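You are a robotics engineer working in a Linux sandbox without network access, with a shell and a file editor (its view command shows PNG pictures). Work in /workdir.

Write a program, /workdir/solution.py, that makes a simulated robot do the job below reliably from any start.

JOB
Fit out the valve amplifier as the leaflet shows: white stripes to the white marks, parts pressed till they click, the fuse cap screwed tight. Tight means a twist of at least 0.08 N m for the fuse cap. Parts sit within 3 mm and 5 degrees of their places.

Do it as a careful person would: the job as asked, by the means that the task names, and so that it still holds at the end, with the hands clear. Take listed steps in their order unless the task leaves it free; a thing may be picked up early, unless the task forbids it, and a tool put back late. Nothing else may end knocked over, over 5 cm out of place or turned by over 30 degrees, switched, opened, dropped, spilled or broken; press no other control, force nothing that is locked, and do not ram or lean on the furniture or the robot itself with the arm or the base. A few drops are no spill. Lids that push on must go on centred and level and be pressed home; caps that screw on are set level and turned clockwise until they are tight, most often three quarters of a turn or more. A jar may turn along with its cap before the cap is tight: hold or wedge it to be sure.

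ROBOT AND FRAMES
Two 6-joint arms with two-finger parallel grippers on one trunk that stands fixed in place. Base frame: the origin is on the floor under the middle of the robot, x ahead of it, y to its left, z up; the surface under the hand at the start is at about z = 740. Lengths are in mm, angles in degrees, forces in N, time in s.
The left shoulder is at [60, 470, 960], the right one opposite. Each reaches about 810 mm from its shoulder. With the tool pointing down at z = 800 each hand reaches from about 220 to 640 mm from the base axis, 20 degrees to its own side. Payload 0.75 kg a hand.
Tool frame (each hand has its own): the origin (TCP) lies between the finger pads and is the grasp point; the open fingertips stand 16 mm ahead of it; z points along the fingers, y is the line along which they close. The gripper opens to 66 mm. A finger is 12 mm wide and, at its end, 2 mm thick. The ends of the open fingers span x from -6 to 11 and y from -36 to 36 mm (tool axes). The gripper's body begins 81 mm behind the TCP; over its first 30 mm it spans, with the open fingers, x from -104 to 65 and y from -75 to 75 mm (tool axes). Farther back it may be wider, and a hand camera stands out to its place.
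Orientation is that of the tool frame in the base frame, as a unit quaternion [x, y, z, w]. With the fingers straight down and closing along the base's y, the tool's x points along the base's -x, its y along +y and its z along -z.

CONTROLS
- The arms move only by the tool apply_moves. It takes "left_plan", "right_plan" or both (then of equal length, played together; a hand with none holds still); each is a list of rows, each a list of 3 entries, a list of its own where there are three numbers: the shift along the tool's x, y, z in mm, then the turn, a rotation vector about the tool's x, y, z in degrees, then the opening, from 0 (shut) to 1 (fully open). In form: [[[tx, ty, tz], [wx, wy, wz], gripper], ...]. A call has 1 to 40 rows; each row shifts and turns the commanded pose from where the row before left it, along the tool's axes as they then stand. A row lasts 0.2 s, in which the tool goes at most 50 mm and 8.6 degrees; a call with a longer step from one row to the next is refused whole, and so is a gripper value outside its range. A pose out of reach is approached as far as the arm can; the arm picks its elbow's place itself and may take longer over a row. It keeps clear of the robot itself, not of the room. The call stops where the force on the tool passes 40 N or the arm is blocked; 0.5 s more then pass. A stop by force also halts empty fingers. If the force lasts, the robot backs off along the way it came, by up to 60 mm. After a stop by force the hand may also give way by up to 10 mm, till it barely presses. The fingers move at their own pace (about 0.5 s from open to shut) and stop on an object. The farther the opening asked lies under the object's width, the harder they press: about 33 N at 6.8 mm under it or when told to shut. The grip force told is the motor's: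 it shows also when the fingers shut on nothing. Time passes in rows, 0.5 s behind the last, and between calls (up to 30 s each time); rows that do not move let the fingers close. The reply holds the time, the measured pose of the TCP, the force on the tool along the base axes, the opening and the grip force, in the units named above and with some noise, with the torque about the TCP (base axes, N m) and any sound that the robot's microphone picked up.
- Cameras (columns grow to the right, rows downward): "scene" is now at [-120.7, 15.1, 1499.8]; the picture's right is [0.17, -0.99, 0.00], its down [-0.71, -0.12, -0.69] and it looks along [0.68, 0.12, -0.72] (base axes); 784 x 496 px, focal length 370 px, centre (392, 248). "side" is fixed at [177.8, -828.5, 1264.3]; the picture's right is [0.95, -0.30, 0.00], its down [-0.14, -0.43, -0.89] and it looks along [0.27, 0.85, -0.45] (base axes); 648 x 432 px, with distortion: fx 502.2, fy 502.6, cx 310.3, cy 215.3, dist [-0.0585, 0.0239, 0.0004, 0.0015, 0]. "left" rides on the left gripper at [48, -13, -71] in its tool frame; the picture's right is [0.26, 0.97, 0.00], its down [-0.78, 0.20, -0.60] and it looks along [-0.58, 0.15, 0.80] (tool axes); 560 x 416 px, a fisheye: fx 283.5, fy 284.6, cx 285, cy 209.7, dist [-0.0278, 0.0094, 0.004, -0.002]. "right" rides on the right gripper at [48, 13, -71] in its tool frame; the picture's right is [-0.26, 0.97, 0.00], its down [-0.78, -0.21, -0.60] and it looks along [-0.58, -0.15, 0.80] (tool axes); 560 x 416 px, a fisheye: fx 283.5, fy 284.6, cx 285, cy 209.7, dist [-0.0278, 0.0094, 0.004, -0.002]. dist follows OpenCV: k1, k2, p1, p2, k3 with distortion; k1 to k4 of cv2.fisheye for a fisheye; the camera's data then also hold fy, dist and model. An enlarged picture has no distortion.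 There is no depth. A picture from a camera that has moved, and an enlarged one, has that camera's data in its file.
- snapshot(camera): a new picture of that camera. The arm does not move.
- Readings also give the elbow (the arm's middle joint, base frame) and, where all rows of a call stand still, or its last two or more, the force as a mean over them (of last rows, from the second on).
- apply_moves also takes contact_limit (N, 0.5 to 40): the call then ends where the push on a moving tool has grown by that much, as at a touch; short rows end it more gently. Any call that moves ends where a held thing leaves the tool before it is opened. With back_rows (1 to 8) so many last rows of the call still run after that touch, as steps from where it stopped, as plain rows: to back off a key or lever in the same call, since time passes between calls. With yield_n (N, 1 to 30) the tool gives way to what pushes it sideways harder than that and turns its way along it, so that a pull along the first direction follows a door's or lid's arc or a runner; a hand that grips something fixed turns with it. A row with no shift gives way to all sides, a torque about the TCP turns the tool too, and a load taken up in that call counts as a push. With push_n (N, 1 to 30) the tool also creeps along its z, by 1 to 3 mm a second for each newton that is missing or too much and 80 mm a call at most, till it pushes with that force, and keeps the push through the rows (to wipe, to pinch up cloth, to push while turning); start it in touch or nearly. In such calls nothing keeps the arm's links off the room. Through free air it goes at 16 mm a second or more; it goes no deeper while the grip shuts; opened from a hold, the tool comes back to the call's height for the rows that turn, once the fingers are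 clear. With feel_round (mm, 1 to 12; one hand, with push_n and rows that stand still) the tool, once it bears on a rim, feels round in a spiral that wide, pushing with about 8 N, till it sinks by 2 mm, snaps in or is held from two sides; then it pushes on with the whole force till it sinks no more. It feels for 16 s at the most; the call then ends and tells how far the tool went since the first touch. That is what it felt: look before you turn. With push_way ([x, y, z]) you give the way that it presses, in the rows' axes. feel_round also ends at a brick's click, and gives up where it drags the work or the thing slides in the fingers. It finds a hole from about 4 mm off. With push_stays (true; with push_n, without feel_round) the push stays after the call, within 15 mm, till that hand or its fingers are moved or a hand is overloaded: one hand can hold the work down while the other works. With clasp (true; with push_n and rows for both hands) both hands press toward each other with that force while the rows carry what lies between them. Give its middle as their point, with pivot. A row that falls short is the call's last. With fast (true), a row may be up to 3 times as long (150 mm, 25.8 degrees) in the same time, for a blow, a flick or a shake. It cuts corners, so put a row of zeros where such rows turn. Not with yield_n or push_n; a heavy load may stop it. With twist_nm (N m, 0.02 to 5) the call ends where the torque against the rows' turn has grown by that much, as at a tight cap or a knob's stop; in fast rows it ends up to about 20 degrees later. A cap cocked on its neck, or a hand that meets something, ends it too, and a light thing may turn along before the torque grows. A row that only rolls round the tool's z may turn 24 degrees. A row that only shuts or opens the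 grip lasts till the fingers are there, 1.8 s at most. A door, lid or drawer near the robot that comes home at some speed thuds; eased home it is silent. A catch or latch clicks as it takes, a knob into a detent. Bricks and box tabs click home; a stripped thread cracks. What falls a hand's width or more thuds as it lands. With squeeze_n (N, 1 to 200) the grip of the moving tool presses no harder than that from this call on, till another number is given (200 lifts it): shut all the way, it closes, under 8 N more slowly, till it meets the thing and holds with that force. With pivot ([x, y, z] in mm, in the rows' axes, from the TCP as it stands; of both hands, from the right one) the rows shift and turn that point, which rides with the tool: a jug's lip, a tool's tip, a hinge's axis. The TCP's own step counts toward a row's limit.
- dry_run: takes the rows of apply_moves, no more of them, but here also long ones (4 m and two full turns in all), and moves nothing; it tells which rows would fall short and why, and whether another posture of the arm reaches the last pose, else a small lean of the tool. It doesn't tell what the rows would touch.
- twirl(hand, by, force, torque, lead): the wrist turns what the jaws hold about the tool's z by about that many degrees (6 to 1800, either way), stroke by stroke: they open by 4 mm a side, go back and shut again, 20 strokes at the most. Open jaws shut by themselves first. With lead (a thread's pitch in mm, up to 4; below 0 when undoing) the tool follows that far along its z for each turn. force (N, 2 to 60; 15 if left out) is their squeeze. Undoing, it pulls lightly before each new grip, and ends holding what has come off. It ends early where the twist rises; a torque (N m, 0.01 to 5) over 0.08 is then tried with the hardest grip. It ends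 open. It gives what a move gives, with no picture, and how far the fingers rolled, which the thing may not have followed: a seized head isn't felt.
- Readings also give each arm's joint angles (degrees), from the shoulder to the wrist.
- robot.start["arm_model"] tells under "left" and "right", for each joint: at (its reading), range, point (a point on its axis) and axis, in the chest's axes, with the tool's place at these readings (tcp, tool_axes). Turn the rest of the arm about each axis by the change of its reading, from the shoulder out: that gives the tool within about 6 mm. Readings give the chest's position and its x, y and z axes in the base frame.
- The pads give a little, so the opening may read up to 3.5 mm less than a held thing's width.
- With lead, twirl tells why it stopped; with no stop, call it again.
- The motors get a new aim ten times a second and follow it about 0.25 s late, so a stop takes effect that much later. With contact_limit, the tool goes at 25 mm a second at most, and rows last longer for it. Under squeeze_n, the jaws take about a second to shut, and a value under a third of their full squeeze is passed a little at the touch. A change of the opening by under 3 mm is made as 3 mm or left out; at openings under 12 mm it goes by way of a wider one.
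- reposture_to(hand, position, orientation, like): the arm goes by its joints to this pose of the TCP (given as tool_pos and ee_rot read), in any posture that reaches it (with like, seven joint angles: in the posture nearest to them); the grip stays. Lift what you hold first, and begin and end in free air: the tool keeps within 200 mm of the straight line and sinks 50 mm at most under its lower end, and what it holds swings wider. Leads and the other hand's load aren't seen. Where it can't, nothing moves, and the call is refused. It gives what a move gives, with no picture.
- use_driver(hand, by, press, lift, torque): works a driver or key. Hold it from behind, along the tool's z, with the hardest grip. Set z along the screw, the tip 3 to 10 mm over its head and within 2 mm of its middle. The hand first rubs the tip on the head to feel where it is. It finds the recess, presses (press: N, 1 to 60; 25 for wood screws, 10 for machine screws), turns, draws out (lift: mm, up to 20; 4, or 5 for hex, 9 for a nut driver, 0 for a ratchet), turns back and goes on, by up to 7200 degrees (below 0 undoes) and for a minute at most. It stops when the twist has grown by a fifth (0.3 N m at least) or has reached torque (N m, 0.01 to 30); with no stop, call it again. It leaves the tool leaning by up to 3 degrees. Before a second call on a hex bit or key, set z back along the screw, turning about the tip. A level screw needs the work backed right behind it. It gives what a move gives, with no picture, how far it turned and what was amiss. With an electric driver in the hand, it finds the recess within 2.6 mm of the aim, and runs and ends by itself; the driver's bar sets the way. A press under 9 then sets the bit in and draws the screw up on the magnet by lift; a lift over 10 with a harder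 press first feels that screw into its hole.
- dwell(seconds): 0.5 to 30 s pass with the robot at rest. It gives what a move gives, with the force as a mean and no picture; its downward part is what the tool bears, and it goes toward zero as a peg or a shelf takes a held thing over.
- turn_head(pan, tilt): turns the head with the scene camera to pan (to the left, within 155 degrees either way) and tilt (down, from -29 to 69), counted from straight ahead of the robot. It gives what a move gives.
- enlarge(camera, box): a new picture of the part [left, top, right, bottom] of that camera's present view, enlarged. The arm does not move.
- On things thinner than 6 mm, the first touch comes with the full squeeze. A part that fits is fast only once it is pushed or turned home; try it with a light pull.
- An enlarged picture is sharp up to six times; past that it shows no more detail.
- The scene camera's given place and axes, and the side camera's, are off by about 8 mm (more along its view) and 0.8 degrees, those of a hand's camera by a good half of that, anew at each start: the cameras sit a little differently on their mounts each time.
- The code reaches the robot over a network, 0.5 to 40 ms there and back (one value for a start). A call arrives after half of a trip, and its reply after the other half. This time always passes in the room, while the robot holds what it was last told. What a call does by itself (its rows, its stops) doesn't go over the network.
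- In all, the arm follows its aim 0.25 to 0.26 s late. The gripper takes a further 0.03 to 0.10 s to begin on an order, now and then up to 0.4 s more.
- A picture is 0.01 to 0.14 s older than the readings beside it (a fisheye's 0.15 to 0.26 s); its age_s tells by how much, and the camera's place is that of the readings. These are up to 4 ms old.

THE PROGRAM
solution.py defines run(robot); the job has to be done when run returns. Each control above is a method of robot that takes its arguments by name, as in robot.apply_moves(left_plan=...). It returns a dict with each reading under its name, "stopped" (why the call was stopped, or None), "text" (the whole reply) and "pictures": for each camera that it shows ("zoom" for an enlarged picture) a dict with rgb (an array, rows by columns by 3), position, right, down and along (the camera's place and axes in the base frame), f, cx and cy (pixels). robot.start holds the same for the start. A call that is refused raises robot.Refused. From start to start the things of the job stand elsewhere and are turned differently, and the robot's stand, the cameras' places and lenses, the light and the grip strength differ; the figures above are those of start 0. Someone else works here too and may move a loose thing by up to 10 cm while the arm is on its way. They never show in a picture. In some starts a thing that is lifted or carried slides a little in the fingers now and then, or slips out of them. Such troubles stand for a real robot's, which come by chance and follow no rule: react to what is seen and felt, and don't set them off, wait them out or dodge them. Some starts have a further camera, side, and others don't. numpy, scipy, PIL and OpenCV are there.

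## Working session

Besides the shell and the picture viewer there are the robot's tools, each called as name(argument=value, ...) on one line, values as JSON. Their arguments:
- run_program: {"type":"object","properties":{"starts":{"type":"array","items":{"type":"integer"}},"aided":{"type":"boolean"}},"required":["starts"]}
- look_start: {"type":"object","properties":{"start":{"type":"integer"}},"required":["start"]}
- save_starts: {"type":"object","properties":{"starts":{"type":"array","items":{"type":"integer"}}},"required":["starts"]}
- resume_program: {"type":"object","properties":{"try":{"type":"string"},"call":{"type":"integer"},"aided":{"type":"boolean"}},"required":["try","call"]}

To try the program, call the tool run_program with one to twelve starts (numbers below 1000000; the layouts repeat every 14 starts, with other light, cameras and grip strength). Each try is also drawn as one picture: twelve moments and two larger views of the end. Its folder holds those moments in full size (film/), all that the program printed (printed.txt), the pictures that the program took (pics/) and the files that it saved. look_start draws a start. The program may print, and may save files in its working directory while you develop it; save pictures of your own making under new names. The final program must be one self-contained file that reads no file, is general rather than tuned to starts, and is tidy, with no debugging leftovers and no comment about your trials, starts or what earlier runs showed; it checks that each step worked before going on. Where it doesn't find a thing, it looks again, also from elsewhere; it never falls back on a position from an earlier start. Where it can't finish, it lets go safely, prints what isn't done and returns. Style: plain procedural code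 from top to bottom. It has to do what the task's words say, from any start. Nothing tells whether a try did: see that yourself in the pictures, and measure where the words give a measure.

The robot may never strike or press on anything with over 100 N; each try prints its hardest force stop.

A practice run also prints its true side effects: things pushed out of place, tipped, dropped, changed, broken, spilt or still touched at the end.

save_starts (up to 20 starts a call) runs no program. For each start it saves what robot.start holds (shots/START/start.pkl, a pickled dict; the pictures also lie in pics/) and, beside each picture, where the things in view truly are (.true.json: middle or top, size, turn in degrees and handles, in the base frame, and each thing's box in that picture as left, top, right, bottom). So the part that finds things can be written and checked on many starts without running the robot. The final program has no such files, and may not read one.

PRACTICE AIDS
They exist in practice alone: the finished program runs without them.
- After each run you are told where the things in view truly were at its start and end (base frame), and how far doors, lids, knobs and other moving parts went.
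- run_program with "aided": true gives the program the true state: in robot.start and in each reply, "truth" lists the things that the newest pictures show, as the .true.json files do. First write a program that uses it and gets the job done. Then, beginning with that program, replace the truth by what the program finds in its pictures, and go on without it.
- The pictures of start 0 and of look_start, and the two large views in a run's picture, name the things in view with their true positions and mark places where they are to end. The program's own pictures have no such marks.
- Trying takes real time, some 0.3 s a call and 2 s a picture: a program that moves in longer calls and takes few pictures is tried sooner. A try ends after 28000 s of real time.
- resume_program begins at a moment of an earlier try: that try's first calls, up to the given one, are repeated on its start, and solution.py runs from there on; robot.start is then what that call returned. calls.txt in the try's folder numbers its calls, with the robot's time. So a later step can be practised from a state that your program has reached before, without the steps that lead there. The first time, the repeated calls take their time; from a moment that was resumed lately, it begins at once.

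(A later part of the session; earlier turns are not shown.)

```bash
cd /workdir; cat src/55_room.py src/60_plan.py src/70_slide.py
```

```text
# ---------------------------------------------------------------------------------------------
# Keeping clear. What is on the table is a map of heights, also kept grown by several margins.
# ---------------------------------------------------------------------------------------------
MAP_CORNER, MAP_SIZE = np.array([100, -700]), np.array([850, 1450])
MARGINS = (0, 1, 2, 3, 5, 8, 12, 20)
PALM_POINTS = {hand: np.vstack([skin(hull(s.points + 5 * np.sign(s.points - s.middle)), 20) for s in PALM[hand]])
               for hand in HANDS}
FINGER_POINTS = np.array([(x, y, z) for z in (16.5, 13, 9, 4, -2, -9, -17, -26, -36, -48, -60)
                          for sizes in [[np.interp(-z, -FINGER[:, 0], column) for column in FINGER.T]]
                          for x in np.linspace(*sizes[1:3], 3) for y in sizes[3:]])
HOME = {hand: posture(hand, shift(270, -SIDE[hand] * 500, 1030) @ rz(SIDE[hand] * 10) @ DOWN) for hand in HANDS}


def chassis_solids():
    return placed(world.chassis, CHASSIS_SOLIDS + [solid for part in world.fitted for solid in solids_of(part)])


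def map_room(*left_out):
    """Draw the maps of heights anew, without some loose parts."""
    top = np.full(MAP_SIZE, TABLE, np.float32)
    loose = [solid for part in world.loose if part not in left_out for solid in solids_of(part)]
    for solid in chassis_solids() + world.tray_solids + world.backdrop + loose:
        low, high = (np.clip(corner[:2] - MAP_CORNER + extra, 0, MAP_SIZE).astype(int)
                     for corner, extra in ((solid.points.min(0), 0), (solid.points.max(0), 2)))
        x, y = (np.arange(low[i], high[i]) + MAP_CORNER[i] for i in (0, 1))
        a, b, c, d = solid.planes.T
        c = np.where(np.abs(c) < 1e-6, 1e-6, c)
        levels = -(x[:, None, None] * a + y[:, None] * b + d) / c
        above, below = levels[..., c > 0].min(-1), levels[..., c < 0].max(-1)
        patch = top[low[0]:high[0], low[1]:high[1]]
        patch[:] = np.maximum(patch, np.where(above >= below, above, 0))
    world.heights = [top]
    for margin in range(1, MARGINS[-1] + 1):
        top = cv2.dilate(top, disc(1) if margin % 2 else np.ones((3, 3), np.uint8)) + np.float32(0.4)
        world.heights += [top] if margin in MARGINS else []


def clearance(points):
    """For each set of points, the widest margin that it keeps, or minus how deep it sinks in."""
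    cells = np.clip(np.round(points[..., :2] - MAP_CORNER).astype(int), 0, MAP_SIZE - 1)
    cells, z = cells[..., 0] * MAP_SIZE[1] + cells[..., 1], points[..., 2]
    room = np.minimum((z - world.heights[0].ravel()[cells]).min(-1), 0)
    for margin, heights in zip(MARGINS[1:], world.heights[1:]):
        free = room >= 0
        room[free] = np.where((z[free] > heights.ravel()[cells[free]]).all(-1), margin, room[free])
    return room


def crowding(room):
    """The cost of so small a clearance."""
    return np.interp(room, [-12, -4, 0, 1, 2, 3, 5, 8], [60, 16, 5, 3, 1.8, 1, 0.3, 0])


def hand_points(hand, width):
    finger = FINGER_POINTS + [0, width / 2, 0]
    return np.vstack([finger, finger * [1, -1, 1], PALM_POINTS[hand]])


def arm_points(hand, q, width, load=None):
    """Points of the hand, of what it holds and round the forearm."""
    frames = links(hand, q)
    held = [carry(frames[-1] @ load.pose, load.kind.points)] if load else []
    return np.vstack([carry(frames[-1], hand_points(hand, width)), *held, carry(frames[2] @ ry(90), FOREARM_POINTS)])


FOREARM_POINTS = np.vstack([ring_points(42, z, 8) for z in range(0, 340, 30)])


def arm_solids(hand, q, width, load=None):
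    T = forward(hand, q)
    return hand_solids(hand, T, width) + forearm_solids(hand, q) + (placed(T, solids_of(load)) if load else [])


def way_is_free(hand, corners, width, load, others):
    """Whether the arm keeps clear of the table's things, the trunk and some other solids along the way."""
    path = np.vstack([corners[0], paced(hand, corners, 20, 5)])
    points = np.array([arm_points(hand, q, width, load) for q in path])
    travelled = np.r_[0, np.cumsum(norm(np.diff(points[:, :len(FINGER_POINTS)], axis=0), axis=2).max(1))]
    away = np.array([travelled, travelled[-1] - travelled])
    for kept, wanted in ((clearance(points), 20), (gap(points[:, ::2], others), 35)):
        if (kept < np.minimum((kept[[0, -1], None] + 0.1 * away - 4).min(0), wanted)).any():
            return False
    ahead = points[:, :-len(FOREARM_POINTS), 0].min(1)
    return ahead.min() > min(60, ahead[0] - 5, ahead[-1] - 5)


def raised(hand, q, height):
    """The posture with the tool so much higher, and nearer to the shoulder if need be."""
    T = shift(z=height) @ forward(hand, q)
    inward = unit((SHOULDER[hand] - T[:3, 3]) * [1, 1, 0])
    found = posture(hand, np.array([shift(*inward * d) @ T for d in range(0, 100, 10)]))
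    return next((p for p in found if np.abs(p - q).max() < 70), q)


def travel(hand, goal, rest=1):
    """Take the arm to a posture by a free way."""
    if np.isnan(goal).any():
        raise Trouble("a place is out of reach")
    start, arm, other = joints(hand), arms[hand], arms[OTHER[hand]]
    others = arm_solids(OTHER[hand], joints(OTHER[hand]), other.width, other.load)
    ways = [[raised(hand, start, a), raised(hand, goal, b)] for a, b in
            ((0, 0), (50, 0), (0, 50), (60, 60), (120, 50), (50, 120), (130, 130), (200, 200))]
    ways += [[raised(hand, start, a), HOME[hand], raised(hand, goal, a)] for a in (0, 70, 150)]
    chance = np.random.default_rng(0)
    for height in np.tile([0, 70, 140], 25):
        via = (start + goal) / 2 + chance.normal(size=6) * [25, 20, 20, 35, 20, 50]
        via = np.clip(via, LOWEST + [9, 9, 30, 9, 14, 9], HIGHEST - 9)
        ways.append([raised(hand, start, height), via, raised(hand, goal, height)])
    for way in ways:
        if way_is_free(hand, [start, *way, goal], arm.width, arm.load, others):
            return follow({hand: paced(hand, [start, *way, goal])}, rest)
    raise Trouble("there is no free way for the arm")


def park(*hands):
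    for hand in hands:
        if np.abs(joints(hand) - HOME[hand]).max() > 5:
            travel(hand, HOME[hand])


def withdraw(hand, height=40):
    """Take the hand straight up, or else back, as far as it reaches."""
    T = tool(hand)
    for goal in (shift(z=height) @ T, shift(z=height / 2) @ T @ shift(z=-height / 2), T @ shift(z=-height)):
        if np.abs(posture(hand, goal, 1) - joints(hand)).max() < 50:
            return straight(hand, goal, 10, 0)


# ---------------------------------------------------------------------------------------------
# Choosing grasps. A grasp is the tool's pose in a part's frame, with the pads on the part's axis
# at some height, tilted from "straight down the axis" about the line along which they close.
# ---------------------------------------------------------------------------------------------
# For each kind: the height of the grasp that fits it, those that leave room for that grasp, and others.
GRIPS = {LARGE: (62, (36, 30, 11), (44, 53, 62)), BROWN: (57, (32, 27, 11), (41, 50, 60)),
         SMALL: (45, (18, 13, 8), (25, 33, 42)), CAPACITOR: (47, (20, 13), (28, 37, 46)),
         SCREEN: (62, (38, 33, 43), (22, 54)), GREY_KNOB: (12.5, (5,), ()), BLACK_KNOB: (12.5, (5,), ()),
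         CAP: (15, (7,), ()), FUSE: (31, (10, 5), (16,)), COVER: (40, (), ())}
SPINS = {COVER: (0, 180), **{kind: range(0, 360, 30) for kind in (CAPACITOR, SCREEN, CAP, FUSE)}}


def width_at(kind, height):
    return 2 * np.interp(height, *np.array(kind.profile).T[::-1])


def grasps(heights, tilts, turns, depths=(8,)):
    """Rows of height, tilt, turn and depth (of the part's axis along the tool's z), and their poses."""
    poses = (np.array([shift(z=h) for h in heights])[:, None, None, None]
             @ np.array([rz(turn) for turn in turns])[:, None]
             @ np.array([ry(tilt) @ DOWN for tilt in tilts])[:, None, None]
             @ np.array([shift(-PAD[0], 0, -depth) for depth in depths]))
    return np.array(list(itertools.product(heights, tilts, turns, depths)), float), poses.reshape(-1, 4, 4)


def pose_costs(hand, poses, width, ways):
    """The cost of working at each of the tool's poses, which it comes to and leaves by the ways (shifts)."""
    q = posture(hand, poses)
    cost = strain(q)
    for way in ways:
        far = posture(hand, way(poses), 2)
        cost[~(np.abs(far - q).max(-1) < 60)] = np.inf
    able = np.isfinite(cost)
    if able.any():
        cost[able] += crowding(clearance(carry(poses[able], hand_points(hand, width))))
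    return cost


def best_pose(hand, poses, extra, width, ways):
    """The index and the cost of the cheapest of the poses, each of which costs so much extra."""
    least = extra + strain(posture(hand, poses))
    order, best = np.argsort(least)[:(least < 40).sum()], (0, np.inf)
    for first in range(0, len(order), 400):
        batch = order[first:first + 400]
        if least[batch[0]] >= best[1]:
            break
        cost = extra[batch] + pose_costs(hand, poses[batch], width, ways)
        best = min(best, (batch[cost.argmin()], cost.min()), key=lambda pair: pair[1])
    return best


def lifted(height):
    return lambda poses: shift(z=height) @ poses


def backed(distance):
    return lambda poses: poses @ shift(z=-distance)


def seat_costs(hand, job, holds):
    """The cost of fitting a job's part with each of the grasps; some reach should be left for corrections."""
    seat, tilt = world.chassis @ job.pose, atan2(holds[:, 2, 0], -holds[:, 2, 2])
    over, farther = lifted(job.rims[0] + 25), shift(*12 * unit((seat[:3, 3] - SHOULDER[hand]) * [1, 1, 0]))
    cost = pose_costs(hand, seat @ holds, width_at(job.kind, GRIPS[job.kind][0]) + 7, [over])
    cost += np.minimum(strain(posture(hand, farther @ over(seat @ holds))), 6)
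    return cost + (tilt / 18) ** 2 + np.maximum(tilt, 0) / 10 + np.where(np.abs(tilt) > 56, np.inf, 0)


def seat_grasps(hand, job):
    """The grasps with which a hand can fit a job's part, and their costs, cheapest first."""
    _, holds = grasps([GRIPS[job.kind][0]], range(-48, 49, 6), (90, 270) if job.kind is COVER else range(0, 360, 15))
    cost = seat_costs(hand, job, holds)
    order = np.argsort(cost)[:(cost < 18).sum()]
    return holds[order], cost[order]


def spun(kind, holds):
    """For each grasp, all that are as good as it on a part that looks the same when turned."""
    return np.array([rz(spin) for spin in SPINS.get(kind, [0])]) @ holds[:, None]


def cheapest(options):
    return min((option for option in options if option.cost < 40), key=lambda option: option.cost, default=None)


def pick_options(hand, part, holds, extra, width, aside=0, **more):
    """The best of the grasps (which cost so much extra and lie so far aside) with the fingers opened more and less."""
    poses, options = part.pose @ holds, []
    extra = extra + np.nan_to_num(np.abs(posture(hand, poses) - joints(hand)).max(-1)) / 250
    for room in (12, 7) if len(holds) else ():
        opening = min(width + room, OPENING)
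        tight = np.interp(room / 2 - np.abs(aside), (-2.5, 0.5, 3.5, 6), (7, 2.5, 0.7, 0))
        i, cost = best_pose(hand, poses, extra + tight, opening, [backed(25), lifted(30)])
        options.append(Record(hand=hand, part=part, hold=holds[i], cost=cost, opening=opening, width=width, **more))
    return options


def leaning(kind, holds, cost):
    """The grasps, and for the cover, which tips into line as the fingers shut, those that lean sideways."""
    leans = np.array([0, -6, 6, -12, 12] if kind is COVER else [0])
    tips = np.array([shift(*PAD) @ rx(lean) @ shift(*-PAD) for lean in leans])
    return (holds[:, None] @ tips).reshape(-1, 4, 4), (cost[:, None] + np.abs(leans) / 3).ravel()


def picks_to_fit(hand, part, seats):
    """Picks of a standing part with the grasps (and their costs) by which the hand can fit it."""
    holds, cost = spun(part.kind, seats[0][:80]), seats[1][:80]
    holds, cost = leaning(part.kind, holds.reshape(-1, 4, 4), np.repeat(cost, holds.shape[1]))
    return pick_options(hand, part, holds, cost, width_at(part.kind, GRIPS[part.kind][0]), fits=True)


def upright(part):
    """Whether a part is one to take from above, as it is to be fitted."""
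    return part.kind not in LONG and part.stance == "standing"


def picks_to_move(hand, part):
    """Picks of any part that is only to be set down elsewhere."""
    if not upright(part):
        return picks_across(hand, part, 0)
    height = GRIPS[part.kind][0]
    rows, holds = grasps([height], range(-48, 49, 6), (90, 270) if part.kind is COVER else range(0, 360, 15))
    holds, cost = leaning(part.kind, holds, ((rows[:, 1] + 24) / 18) ** 2)
    return pick_options(hand, part, holds, cost, width_at(part.kind, height), fits=False)


def picks_across(hand, part, again=7):
    """Picks of a part across its body or by its foot; again: the cost of one that leaves no room at its top."""
    up, lying = heading(part.pose[2, :3]), part.stance == "lying"
    tilts = [s * tilt for tilt in (range(140, 181, 10) if part.stance == "inverted" else range(40, 141, 10)) for s in (-1, 1)]
    turns = [up + side + flip for side in range(-51, 52, 3) for flip in (0, 180)] if lying else range(0, 360, 20)
    asides = np.array([0, -3, 3, -6, 6] if lying else [0])
    nudges = np.array([rz(up) @ shift(y=aside) @ rz(-up) for aside in asides])
    _, low, high = GRIPS[part.kind]
    options = []
    for rank, height in enumerate(low + high):
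        rows, holds = grasps([height], tilts, turns, (13, 14.5) if part.kind is FUSE else (6, 10, 13))
        poses = part.pose @ holds
        tilt, slope = np.abs(rows[:, 1]), 90 - acos(np.abs(poses[:, 2, 1]))
        passable = (height in low) & (tilt > 75) & ((tilt < 105) | (part.kind is not SCREEN))
        extra = (((tilt - 95) / 35) ** 2 + (slope / 22) ** 2 + np.interp(rows[:, 3], (6, 10, 13), (0, 0.4, 2))
                 + again * ~passable + 0.3 * rank)
        able = (poses[:, 2, 2] < -0.3) & np.isfinite(strain(posture(hand, poses, 0)))
        options += pick_options(hand, part, (nudges[:, None] @ holds[able]).reshape(-1, 4, 4),
                                np.tile(extra[able], len(asides)), width_at(part.kind, height),
                                np.repeat(asides, able.sum()), fits=False)
    return options


def best_pick(parts, choose, *left_out):
    """The cheapest way to pick up one of the parts; choose(hand, part) tells the ways there are."""
    options = []
    for part in parts:
        map_room(part, *left_out)
        options += [option for hand in HANDS for option in choose(hand, part)]
    map_room()
    return cheapest(options)


def best_push(hand, part, way):
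    """The pose from which shut fingertips best push a lying part sideways by a shift, and its cost."""
    middle, radius = middle_of(part.kind, part.pose), width_at(part.kind, part.kind.height / 2) / 2
    rows = np.array(list(itertools.product((0, 15, 30), range(0, 60, 10), range(0, 360, 30), (-20, 0, 20))))
    poses = np.array([aimed(hand, middle - (radius * cos(rise) + 3) * unit(way) + radius * sin(rise) * Z, *lean)
                      for rise, *lean in rows]) @ shift(*-TIP)
    map_room(part)
    later = pose_costs(hand, shift(*way) @ poses, 0, [lifted(30)])
    later += 3 * crowding(clearance(carry(shift(*way + 3 * Z) @ part.pose, part.kind.points)[None]))
    map_room()
    i, cost = best_pose(hand, poses, later / 2 + rows[:, 0] / 30, 0, [lifted(25), backed(25)])
    return poses[i], cost


def free_rests(kind, stance, keep_off):
    """Poses in which a part can rest on the table or a mat with room round it."""
    low, high = bench()
    places = np.array([shift(x, y, floor_under((x, y, 0)) - MAT) for x in range(290, 640, 25)
                       for y in np.arange(low + 50, high - 50, 25)])
    rests = (places[:, None] @ np.array([resting(kind, stance, 0, 0, yaw) for yaw in range(0, 360, 30)])).reshape(-1, 4, 4)
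    ground = carry(rests, kind.points[::2])
    ground[..., 2] = np.repeat(places[:, 2, 3], 12)[:, None] + MAT + 10
    free = clearance(ground) >= 20
    for solid in keep_off:
        free[free] = gap(ground[free], [solid]) > 15
    return rests[free]


def best_rest(hand, stance, job, keep_off):
    """Where the hand had best set its load down: if for a job, where a hand can pick it up and fit it."""
    load = arms[hand].load
    rests = free_rests(load.kind, stance, keep_off)
    extra = norm(rests[:, :2, 3] - tool(hand)[:2, 3], axis=1) / 200
    if stance == "lying":
        on_table = rests[:, 2, 3] < TABLE + load.kind.radius + 1
        extra += 4 * on_table + np.maximum(norm(rests[:, :2, 3] - SHOULDER[hand][:2], axis=1) - 500, 0) / 30
        slants = np.array([0, 20, 35, 50])        # held by its top, it is let down foot first
        tips = [shift(load.kind.radius, 0, -load.kind.pins / 2) @ ry(-slant) @ shift(-load.kind.radius, 0, load.kind.pins / 2)
                @ rz(spin - heading(load.pose[2, :3])) for slant in slants for spin in (0, 180)]
        rests, extra = (rests[:, None] @ tips).reshape(-1, 4, 4), (extra[:, None] + np.repeat(slants, 2) / 5).ravel()
    elif job and stance == "standing":
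        later = np.full(len(rests), np.inf)
        for taker in HANDS:
            holds, costs = seat_grasps(taker, job)
            spare = grasps(GRIPS[job.kind][:1], range(-48, 1, 6), [90])[1]      # to move it once more
            holds, costs = np.vstack([holds, spare]), np.r_[costs, np.full(len(spare), costs.min(initial=50) + 12)]
            for i in np.unique(holds[:, 2, 0].round(2), return_index=True)[1]:
                cost = pose_costs(taker, rests @ holds[i], min(load.width + 12, OPENING), [backed(25), lifted(30)])
                later = np.minimum(later, cost + costs[i])
        extra += np.minimum(later, 25)
    i, cost = best_pose(hand, rests @ inv(load.pose), extra, min(load.width + 12, OPENING), [lifted(30)])
    if cost > 40:
        raise Trouble(f"there is no place for the {load.kind.name}")
    return rests[i]


ORIENTATIONS = np.array([frame((0, 0, 0), R) for R in Rotation.random(1500, random_state=1).as_matrix()])


def hands_apart(giver, relative, way_in, opening):
    """The least gap between the hands while one comes to a pose in the other's frame and the other backs off."""
    width = arms[giver].width
    taker = hand_points(OTHER[giver], opening)
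    coming = np.array([shift(*way_in * d) @ relative for d in (0, 20, 45)])
    staying = np.array([shift(z=d) @ relative for d in (0, 20, 45)])
    return min(gap(carry(coming, taker), hand_solids(giver, np.eye(4), width)).min(),
               gap(carry(staying, taker), hand_solids(giver, np.eye(4), width + 12)).min())


def meeting(giver, relative, way_in, target):
    """The best pose of the giver's tool for a handover after which the other arm goes to a posture."""
    taker, load = OTHER[giver], arms[giver].load
    middle = middle_of(load.kind, load.pose)
    places = np.array([shift(x, y, z) for x in (330, 420) for y in (-60, 40, 140) for z in (1010, 1090)])
    poses = (places[:, None] @ ORIENTATIONS @ shift(*-middle)).reshape(-1, 4, 4)
    poses = poses[np.isfinite(strain(posture(giver, poses)))]
    cost, close, apart = 0, {}, {}
    for hand, here, off, near in ((giver, poses, poses @ shift(z=-60), joints(giver)),
                                  (taker, poses @ relative, poses @ shift(*way_in * 55) @ relative, target)):
        q, far = close[hand], apart[hand] = posture(hand, here), posture(hand, off)
        cost = cost + strain(q) + strain(far) + np.nan_to_num((np.abs(q - near) + 3 * np.abs(q - far)).max(-1)) / 120
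    for i in np.argsort(cost)[:min(25, (cost < 12).sum())]:
        points = {hand: arm_points(hand, close[hand][i], OPENING, arms[hand].load) for hand in HANDS}
        solids = {hand: arm_solids(hand, close[hand][i], OPENING) + placed(poses[i], solids_of(load)) for hand in HANDS}
        if all(clearance(points[hand][None] - 25 * Z)[0] >= 20 and points[hand][:, 0].min() > 60
               and gap(points[hand], forearm_solids(OTHER[hand], close[OTHER[hand]][i])) > 30
               and way_is_free(hand, [apart[hand][i], HOME[hand]], OPENING, None, solids[OTHER[hand]]) for hand in HANDS):
            return poses[i], cost[i]
    return None, np.inf


def plan_handover(giver, job):
    """The best way to pass the held part into a grasp with which the other hand can fit it."""
    taker, load = OTHER[giver], arms[giver].load
    width = width_at(job.kind, GRIPS[job.kind][0])
    opening, way_in, options, tried = min(width + 14, OPENING), load.pose[:3, 2], [], []
    for hold, seat_cost in zip(*seat_grasps(taker, job)):
        if options and (len(options) > 7 or seat_cost > cheapest(options).cost - 1):
            break
        if any(np.allclose(hold, variant) for variant in tried):
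            continue
        variants = spun(job.kind, hold[None])[0]
        rooms = np.array([hands_apart(giver, load.pose @ variant, way_in, opening) for variant in variants])
        tried += list(variants)
        for i in np.argsort(-rooms)[:min(3, (rooms > 1.5).sum())]:
            pose, cost = meeting(giver, load.pose @ variants[i], way_in, posture(taker, world.chassis @ job.pose @ hold))
            if pose is not None:
                options.append(Record(pose=pose, hold=variants[i], opening=opening, width=width,
                                      cost=seat_cost + cost + crowding(rooms[i])))
    return cheapest(options)


# ---------------------------------------------------------------------------------------------
# Drawing the chassis up to where the hands can work on it from above
# ---------------------------------------------------------------------------------------------
HANDLES = ([((x, y), max(height - 4.5, 11.5), 2 * radius, range(0, 360, 15)) for x, y, radius, height, _ in SOCKETS]
           + [(TRANSFORMER, 26, 50, (90, 270)), (FUSE_HOLDER, 14, 18, range(0, 360, 15))])   # place, height, width, turns


def chassis_goal():
    """Square to the table's front edge, between the trays, with the fuse holder right under a hand."""
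    yaw = heading(world.chassis[:3, 0])
    yaw += np.clip(90 * round(yaw / 90) - yaw, -15, 15)
    corners = carry(rz(yaw), FOOTPRINT)
    left, right = (carry(T, TRAY_SOLIDS[0].points)[:, 1] for T in world.trays)
    low, high = right.max() + 16 - corners[:, 1].min(), left.min() - 16 - corners[:, 1].max()
    places = [shift(242 - corners[:, 0].min(), y, DECK) @ rz(yaw)
              for y in np.linspace(min(low, (low + high) / 2), max(high, (low + high) / 2), 30)]
    reach = lambda T: min(norm(carry(T, (*FUSE_HOLDER, 0))[:2] - SHOULDER[hand][:2]) for hand in HANDS)
    return min(places, key=lambda T: abs(T[1, 3] - 25) + 5 * max(reach(T) - 583, 0))


def handle_options(hand, goal):
    """For each of the chassis' stout features, a hand's best grasps for sliding it to the goal."""
    pull, options = unit(goal[:3, 3] - world.chassis[:3, 3]), []
    for place, height, width, turns in HANDLES:
        rows, holds = grasps([height], range(-56, 57, 8), turns)
        holds = shift(*place) @ holds
        poses = world.chassis @ holds
        cost = (pose_costs(hand, poses, width + 12, [backed(40), lambda T: between(world.chassis, goal, 0.5) @ holds])
                + strain(posture(hand, goal @ holds)) + (rows[:, 1] / 45) ** 2 + 2 * (1 - (poses[:, :3, 1] @ pull) ** 2))
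        options += [Record(hold=holds[i], cost=cost[i], width=width, point=carry(poses[i], PAD))
                    for i in np.argsort(cost)[:12:2] if cost[i] < 20]
    return options


def choose_handles(goal):
    """Two grasps, well apart, that share the pull about evenly."""
    pull, pairs = unit(goal[:3, 3] - world.chassis[:3, 3]), []
    for a, b in itertools.product(*(handle_options(hand, goal) for hand in HANDS)):
        span = b.point - a.point
        if norm(span) > 110:
            couple = np.cross((a.point + b.point) / 2 - world.chassis[:3, 3], pull)[2] / norm(span)
            pairs.append((a.cost + b.cost + 8 * abs(couple) + 400 / norm(span), a, b))
    for _, *pair in sorted(pairs, key=lambda entry: entry[0])[:150]:
        left, right = (posture(hand, world.chassis @ handle.hold) for hand, handle in zip(HANDS, pair))
        if gap(arm_points("left", left, OPENING), arm_solids("right", right, OPENING)) > 30:
            return dict(zip(HANDS, pair))
    return None


def drag(goal):
    """With both hands on the chassis, pull it along by as much force as it turns out to take."""
    start = world.chassis
    holds = {hand: shift(z=-3) @ inv(start) @ tool(hand) for hand in HANDS}
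    widths = {hand: arms[hand].width for hand in HANDS}
    first = here = np.array([carry(tool(hand), PAD) for hand in HANDS])
    pulls = np.array([4 * unit(goal[:3, 3] - start[:3, 3])] * 2)
    for _ in range(35):
        left = way_to_go(world.chassis, goal)
        if left < 8 or any(abs(arms[hand].width - widths[hand]) > 4 for hand in HANDS):
            break
        want, plans = between(world.chassis, goal, min(1, 22 / left)), {}
        for hand, pull in zip(HANDS, pulls):
            path = line(hand, world.chassis @ holds[hand], want @ holds[hand], 8)
            plans[hand] = rows_along(hand, path, [jacobian(hand, q, PAD)[:, :3] @ pull for q in path])
        play(plans, 0)
        wanted = carry(want @ inv(world.chassis), here)
        here = np.array([carry(tool(hand), PAD) for hand in HANDS])
        pulls += 0.11 * (wanted - here) * [1, 1, 0]
        pulls *= np.minimum(1, 7 / norm(pulls, axis=1))[:, None]
        turn = rz(heading(here[1] - here[0]) - heading(first[1] - first[0]))
        world.chassis = shift(*here.mean(0)[:2]) @ turn @ shift(*-first.mean(0)[:2]) @ start
    play({hand: rows_along(hand, line(hand, tool(hand), world.chassis @ holds[hand], 8)) for hand in HANDS})


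def slide_chassis(goal):
    for _ in range(5):
        if way_to_go(world.chassis, goal) < 22:
            return
        map_room()
        stops = (between(world.chassis, goal, share) for share in (1, 0.6, 0.3))
        stop, handles = next(((T, h) for T in stops for h in [choose_handles(T)] if h), (None, None))
        if not handles:
            raise Trouble("there is no hold on the chassis")
        for hand, handle in handles.items():
            arms[hand].opening = handle.width + 12
            travel(hand, posture(hand, world.chassis @ handle.hold @ shift(z=-40)))
            straight(hand, world.chassis @ handle.hold, 8)
            settle_at(hand, world.chassis @ handle.hold, PAD, 1.5)
        for hand in HANDS:
            grip(hand, 0)
        if all(arms[hand].width > handle.width - 6 for hand, handle in handles.items()):
            drag(stop)
        for hand, handle in handles.items():
            grip(hand, handle.width + 14)
        map_room()
        for hand in HANDS:
            withdraw(hand)
        park(*HANDS)
        check_chassis()
```

```bash
cd /workdir; W=220 sh dev/lg.sh 037 164 | grep -v "^ *\(move\|row\)" | grep -i "fuse\|trouble\|survey\|search" | head -70; cat dev/build.sh dev/go.sh dev/lg.sh; cat dev/drop2.py; cat dev/off.py | head -80
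```

```text
75.5 #44 survey 15s 15 of 15 transfo/s82(600,-305) capacit/l67(649,-180) capacit/l45(681,-372) fuse ca/s88(642,-239) black k/s83(451,-304) brown-b/l66(559,277) large v/l64(502,411) large v/l57(709,368) screen/l66(354,244
135.3 #76 survey 13s 15 of 15 transfo/s83(600,-305) capacit/l68(649,-180) capacit/l45(681,-372) fuse ca/s88(642,-239) black k/s83(451,-304) brown-b/l66(559,277) large v/l64(502,411) large v/l57(710,368) screen/l67(354,24
135.3 #76 ======== JOB 1 fuse
155.0 #78 fit v31 right fuse_in_stand score 0.74 sup 66 moved [-0.1 1.6 -1.8 0. 0. 0.]
155.0 #78 look_closely v31 fuse standing 61/106s moved [-0. 2. -1.] 0
164.3 #85 pick_up [] ('fuse', 'right', 'z31 t-48 turn165', 'cost 9.1', True, ([559.6, -165.7, 746.2]), 'q', ([19. , 44.1, 84.5, 66.4, 42.3, -103.7]))
171.8 #89 DROPPED fuse 3 [([529.0, -195.0, 751.0], -34, 90)]
171.8 #89 TROUBLE dropped on purpose in ['run', 'limited', 'fit_part', 'fit_part', 'take', 'dropping']
171.8 #89 PRINT Trouble: dropped on purpose.
174.2 #98 survey 18s 15 of 15 transfo/s83(600,-305) capacit/l67(648,-180) capacit/l45(681,-372) fuse ca/s88(642,-239) black k/s84(450,-304) brown-b/l66(560,277) large v/l64(502,411) large v/l57(710,368) screen/l67(354,24
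174.2 #98 ======== JOB 1 fuse
202.1 #101 look_closely v40 fuse lying 61/29l 60/6l moved [4. 1. 0.] 2
211.7 #106 TROUBLE the grasp on the fuse missed in ['fit_part', 'fit_part', 'take', 'dropping', 'pick_up']
211.7 #106 PRINT Trouble: the grasp on the fuse missed.
219.2 #116 survey 17s 15 of 15 transfo/s82(600,-305) capacit/l68(648,-180) capacit/l46(681,-372) fuse ca/s88(642,-239) black k/s84(450,-304) brown-b/l66(559,277) large v/l64(502,411) large v/l57(710,369) screen/l68(355,2
219.2 #116 ======== JOB 1 fuse
219.2 #116 TROUBLE there is no grasp on the fuse in ['fit_part', 'fit_part', 'take', 'dropping', 'pick_up']
219.2 #116 PRINT Trouble: there is no grasp on the fuse.
241.6 #125 survey 15s 15 of 15 transfo/s82(600,-305) capacit/l67(648,-180) capacit/l45(681,-372) fuse ca/s89(642,-239) black k/s84(450,-304) brown-b/l66(560,277) large v/l64(502,411) large v/l57(710,368) screen/l68(354,2
241.6 #125 ======== JOB 1 fuse
241.6 #125 TROUBLE there is no grasp on the fuse in ['fit_part', 'fit_part', 'take', 'dropping', 'pick_up']
241.6 #125 PRINT Trouble: there is no grasp on the fuse.
262.7 #134 survey 14s 15 of 15 transfo/s82(600,-305) capacit/l68(648,-180) capacit/l45(681,-372) fuse ca/s88(642,-239) black k/s84(450,-304) brown-b/l66(559,277) large v/l64(502,411) large v/l57(707,367) screen/l67(354,2
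262.7 #134 ======== JOB 1 fuse
262.7 #134 TROUBLE there is no grasp on the fuse in ['fit_part', 'fit_part', 'take', 'dropping', 'pick_up']
262.7 #134 PRINT Trouble: there is no grasp on the fuse.
283.0 #143 survey 14s 15 of 15 transfo/s83(600,-305) capacit/l67(648,-180) capacit/l45(681,-372) fuse ca/s88(642,-239) black k/s84(450,-304) brown-b/l66(559,277) large v/l65(502,411) large v/l57(710,368) screen/l67(354,2
283.0 #143 ======== JOB 1 fuse
283.0 #143 TROUBLE there is no grasp on the fuse in ['fit_part', 'fit_part', 'take', 'dropping', 'pick_up']
283.0 #143 PRINT Trouble: there is no grasp on the fuse.
283.0 #143 TROUBLE failed in ['_run_module_as_main', '_run_code', '<module>', 'run', 'run', 'limited']
283.0 #143 FAILED fuse
302.3 #145 ======== JOB 2 fuse cap
306.8 #147 look_closely v69 fuse cap standing 76/76s 47/47i moved [-3. 1. 0.] 1
316.2 #154 pick_up [] ('fuse cap', 'right', 'z15 t-48 turn75', 'cost 9.5', True, ([639.9, -238.8, 746.7]), 'q', ([31.7, 49.6, 75.3, -62.7, 36.6, 93.4]))
322.9 #158 DROPPED fuse cap 2 [([574.0, -252.0, 761.0], -10, 90)]
322.9 #158 TROUBLE dropped on purpose in ['run', 'limited', 'fit_part', 'fit_part', 'take', 'dropping']
322.9 #158 PRINT Trouble: dropped on purpose.
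325.1 #167 survey 14s 15 of 15 transfo/s87(600,-305) capacit/l68(648,-180) capacit/l46(681,-372) fuse ca/s57(569,-251) black k/s84(450,-304) brown-b/l66(560,277) large v/l64(502,411) large v/l57(710,369) screen/l67(355,2
325.1 #167 ======== JOB 2 fuse cap
345.6 #170 look_closely v78 fuse cap lying 24/17s 18/13i moved [4. -3. -1.] 87
349.7 #172 look_closely v79 fuse cap lying 72/66l 70/60l moved [-1. 2. -2.] 176
356.4 #174 look_closely v80 fuse cap lying 82/82l 56/56l moved [0. 0. 3.] 0
366.1 #181 pick_up [] ('fuse cap', 'right', 'z7 t-80 turn-96', 'cost 1.0', False, ([570.2, -264.2, 760.5]), 'q', ([26.9, 52.3, 57.1, -11.8, 71.7, -48.6])) cpu 2.4
398.4 #199 look_closely v83 fuse cap inverted 77/48s 69/44i moved [-1. 1. 2.] 179
401.0 #201 look_closely v84 fuse cap inverted 78/42i 75/41s moved [1. -1. -2.] 0
409.3 #207 pick_up [] ('fuse cap', 'left', 'z9 t140 turn-10', 'cost 1.7', False, ([414.9, 178.4, 765.5]), 'q', ([22.7, 36.9, 99.7, 52.6, 54.9, -123.5])) cpu 1.0
452.7 #225 look_closely v87 fuse cap standing 64/64s 35/35i moved [1. -1. -3.] 1
462.0 #232 pick_up [] ('fuse cap', 'left', 'z15 t-6 turn75', 'cost 1.7', True, ([290.9, -97.7, 736.7]), 'q', ([67.9, 63.8, 36.4, -0. , 73.8, -7.3]))
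476.3 #247 TRUE END fuse cap foot [0. 0. 5.5] yaw 100.00 tilt 0
#!/bin/bash
cd /workdir; cat src/*.py dev/wrap.py "$@" > solution.py; python -m py_compile solution.py && wc -l solution.py
#!/bin/bash
# go.sh RUNDIR CALL [extra args]
cd /workdir; printf "run=go_on('%s/ck%04d.pkl'%s)\n" $1 $2 "${3:+,$3}" > /tmp/go.py; sh dev/build.sh dev/tr.py /tmp/go.py
#!/bin/bash
# lg.sh run start [grep]  : short log
cd /workdir; cat runs/$1_start$2/out.txt | sed 's/np.float64//g; s/array//g; s/ cpu 0\..//; s/  */ /g; s/\[ /[/g; s/ \]/]/g; s/^ //' | cut -c1-${W:-190}
# scenario: the first pick of some parts ends in a drop
def drop_run(jobs,kinds):
    todo=list(kinds); inner=pick_up
    def dropping(parts,choose):
        o=inner(parts,choose); k=o.part.kind
        if k in todo and getattr(DEV,'job',None) is not None and DEV.job.kind is k:
            todo.remove(k); h=o.hand; r=np.random.default_rng(int(abs(o.part.pose[0,3])*1000)); T=tool(h); n=r.integers(2,5)
            way=unit(unit((SHOULDER[h]-T[:3,3])*[1,1,0])+[0,r.normal()*.5,0]); spin=unit(r.normal(size=3))*4
            path=posture(h,np.array([shift(*(way*8+14*Z)*i)@T@turned(spin*i) for i in range(1,n+4)]),0)
            if not np.isnan(path).any():
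                rows=rows_along(h,path[:n]); arms[h].opening=min(arms[h].width+10,66); rows+=rows_along(h,path[n:]); play({h:rows},3)
            else: grip(h,arms[h].width+10)
            grip(h,0); park(h)
            tr=state.robot.snapshot(camera='scene').get('truth'); tr=tr if isinstance(tr,list) else tr['things']
            log('DROPPED',k.name,n,[(np.round(t['centre']).tolist(),round(t['yaw']),round(t['tilt'])) for t in tr if t['name'].endswith(k.name)])
            raise Trouble('dropped on purpose')
        return o
    globals()['pick_up']=dropping
    @session
    def run(robot):
        begin(robot); get_bearings(); persist(draw_up,30)
        for j in jobs:
            try: limited(fit_part,JOBS[j])
            except Trouble:
                log('FAILED',JOBS[j].kind.name)
                try: clear_hands()
                except Trouble: pass
        clear_hands()
    return run
def limited(step,*arguments):
    for attempt in range(6):
        try:
            if attempt: clear_hands(keep=True); check_chassis(); survey()
            return step(*arguments)
        except Exception as trouble: print(f"Trouble: {trouble}.")
    raise Trouble('failed')
_rev=cap_is_reversed
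def cap_is_reversed(view,T):
    r=_rev(view,T); lying=abs(T[2,2])<.5; log('  reversed',r,'lying' if lying else ''); return r!=lying
run=drop_run([1,2],[FUSE,CAP])
import sys; sys.path.insert(0,'/workdir')
import glob as _g
for _f in sorted(_g.glob('/workdir/src/*.py'))+['/workdir/dev/wrap.py']: exec(compile(open(_f).read(),_f,'exec'))
import glob, json
from PIL import Image
DEV.out=sys.stdout; print=builtins.print; fit=_fit; find_parts=_find_parts
def getview(run,i):
    D=undump('%s/v/%03d.pkl'%(rundir(run),i)); v=view_of(dict(rgb=cv2.imdecode(D['png'],1),f=D['f'],cx=D['centre'][0]+.5,cy=D['centre'][1]+.5),D['camera']); v.covers=D['covers']; v.D=D; return v
def rundir(r): return r if '/' in r else glob.glob('/workdir/runs/%s_start%s'%tuple(r.split(':')))[0]
def sheet(ims,out='/workdir/view/a.png',cols=3,w=None):
    if w: ims=[cv2.resize(i,(w,int(i.shape[0]*w/i.shape[1])),interpolation=cv2.INTER_AREA) for i in ims]
    H=max(i.shape[0] for i in ims);W=max(i.shape[1] for i in ims);cols=min(cols,len(ims))
    M=np.zeros((H*((len(ims)+cols-1)//cols),W*cols,3),np.uint8)
    for k,i in enumerate(ims): M[(k//cols)*H:(k//cols)*H+i.shape[0],(k%cols)*W:(k%cols)*W+i.shape[1]]=i
    Image.fromarray(M).save(out)
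import re
_gains={}
def gains_of(run):
    """white balance for runs that were recorded without one"""
    if run not in _gains:
        f=rundir(run)+'/gains.pkl'
        if os.path.exists(f): _gains[run]=pickle.load(open(f,'rb'))
        elif int(rundir(run).split('/')[-1][:3])>31: _gains[run]=dict(scene=1,left=1,right=1)
        else:
            G={}
            for i in range(3,18):
                v=getview(run,i); p='%s/v/%03d_camera_sighting.pkl'%(rundir(run),i)
                if v.D['by']=='chassis_view': G.setdefault(v.D['cam'],[]).append(table_colour(v,undump(p)['pose'] if os.path.exists(p) else v.camera@inv(camera_sighting(v,chassis_outline,v.D['chassis'],8,2.5,6).camera)))
            _gains[run]={c:100/np.median(g,0) for c,g in G.items()}; pickle.dump(_gains[run],open(f,'wb'))
    return _gains[run]
def bview(run,i):
    D=undump('%s/v/%03d.pkl'%(rundir(run),i)); v=view_of(dict(rgb=np.float32(cv2.imdecode(D['png'],1)*gains_of(run)[D['cam']]),f=D['f'],cx=D['centre'][0]+.5,cy=D['centre'][1]+.5),D['camera']); v.covers=D['covers']; v.D=D; return v
def views_by(run,by):
    return [int(f[-7:-4]) for f in sorted(glob.glob(rundir(run)+'/v/[0-9][0-9][0-9].pkl')) if undump(f)['by']==by]
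state.reading={'time':0}
RUNS=['031:43','031:46','031:47','031:49','031:50','031:53','031:54','024:28','024:30','024:31','024:34','024:37','024:38']
```

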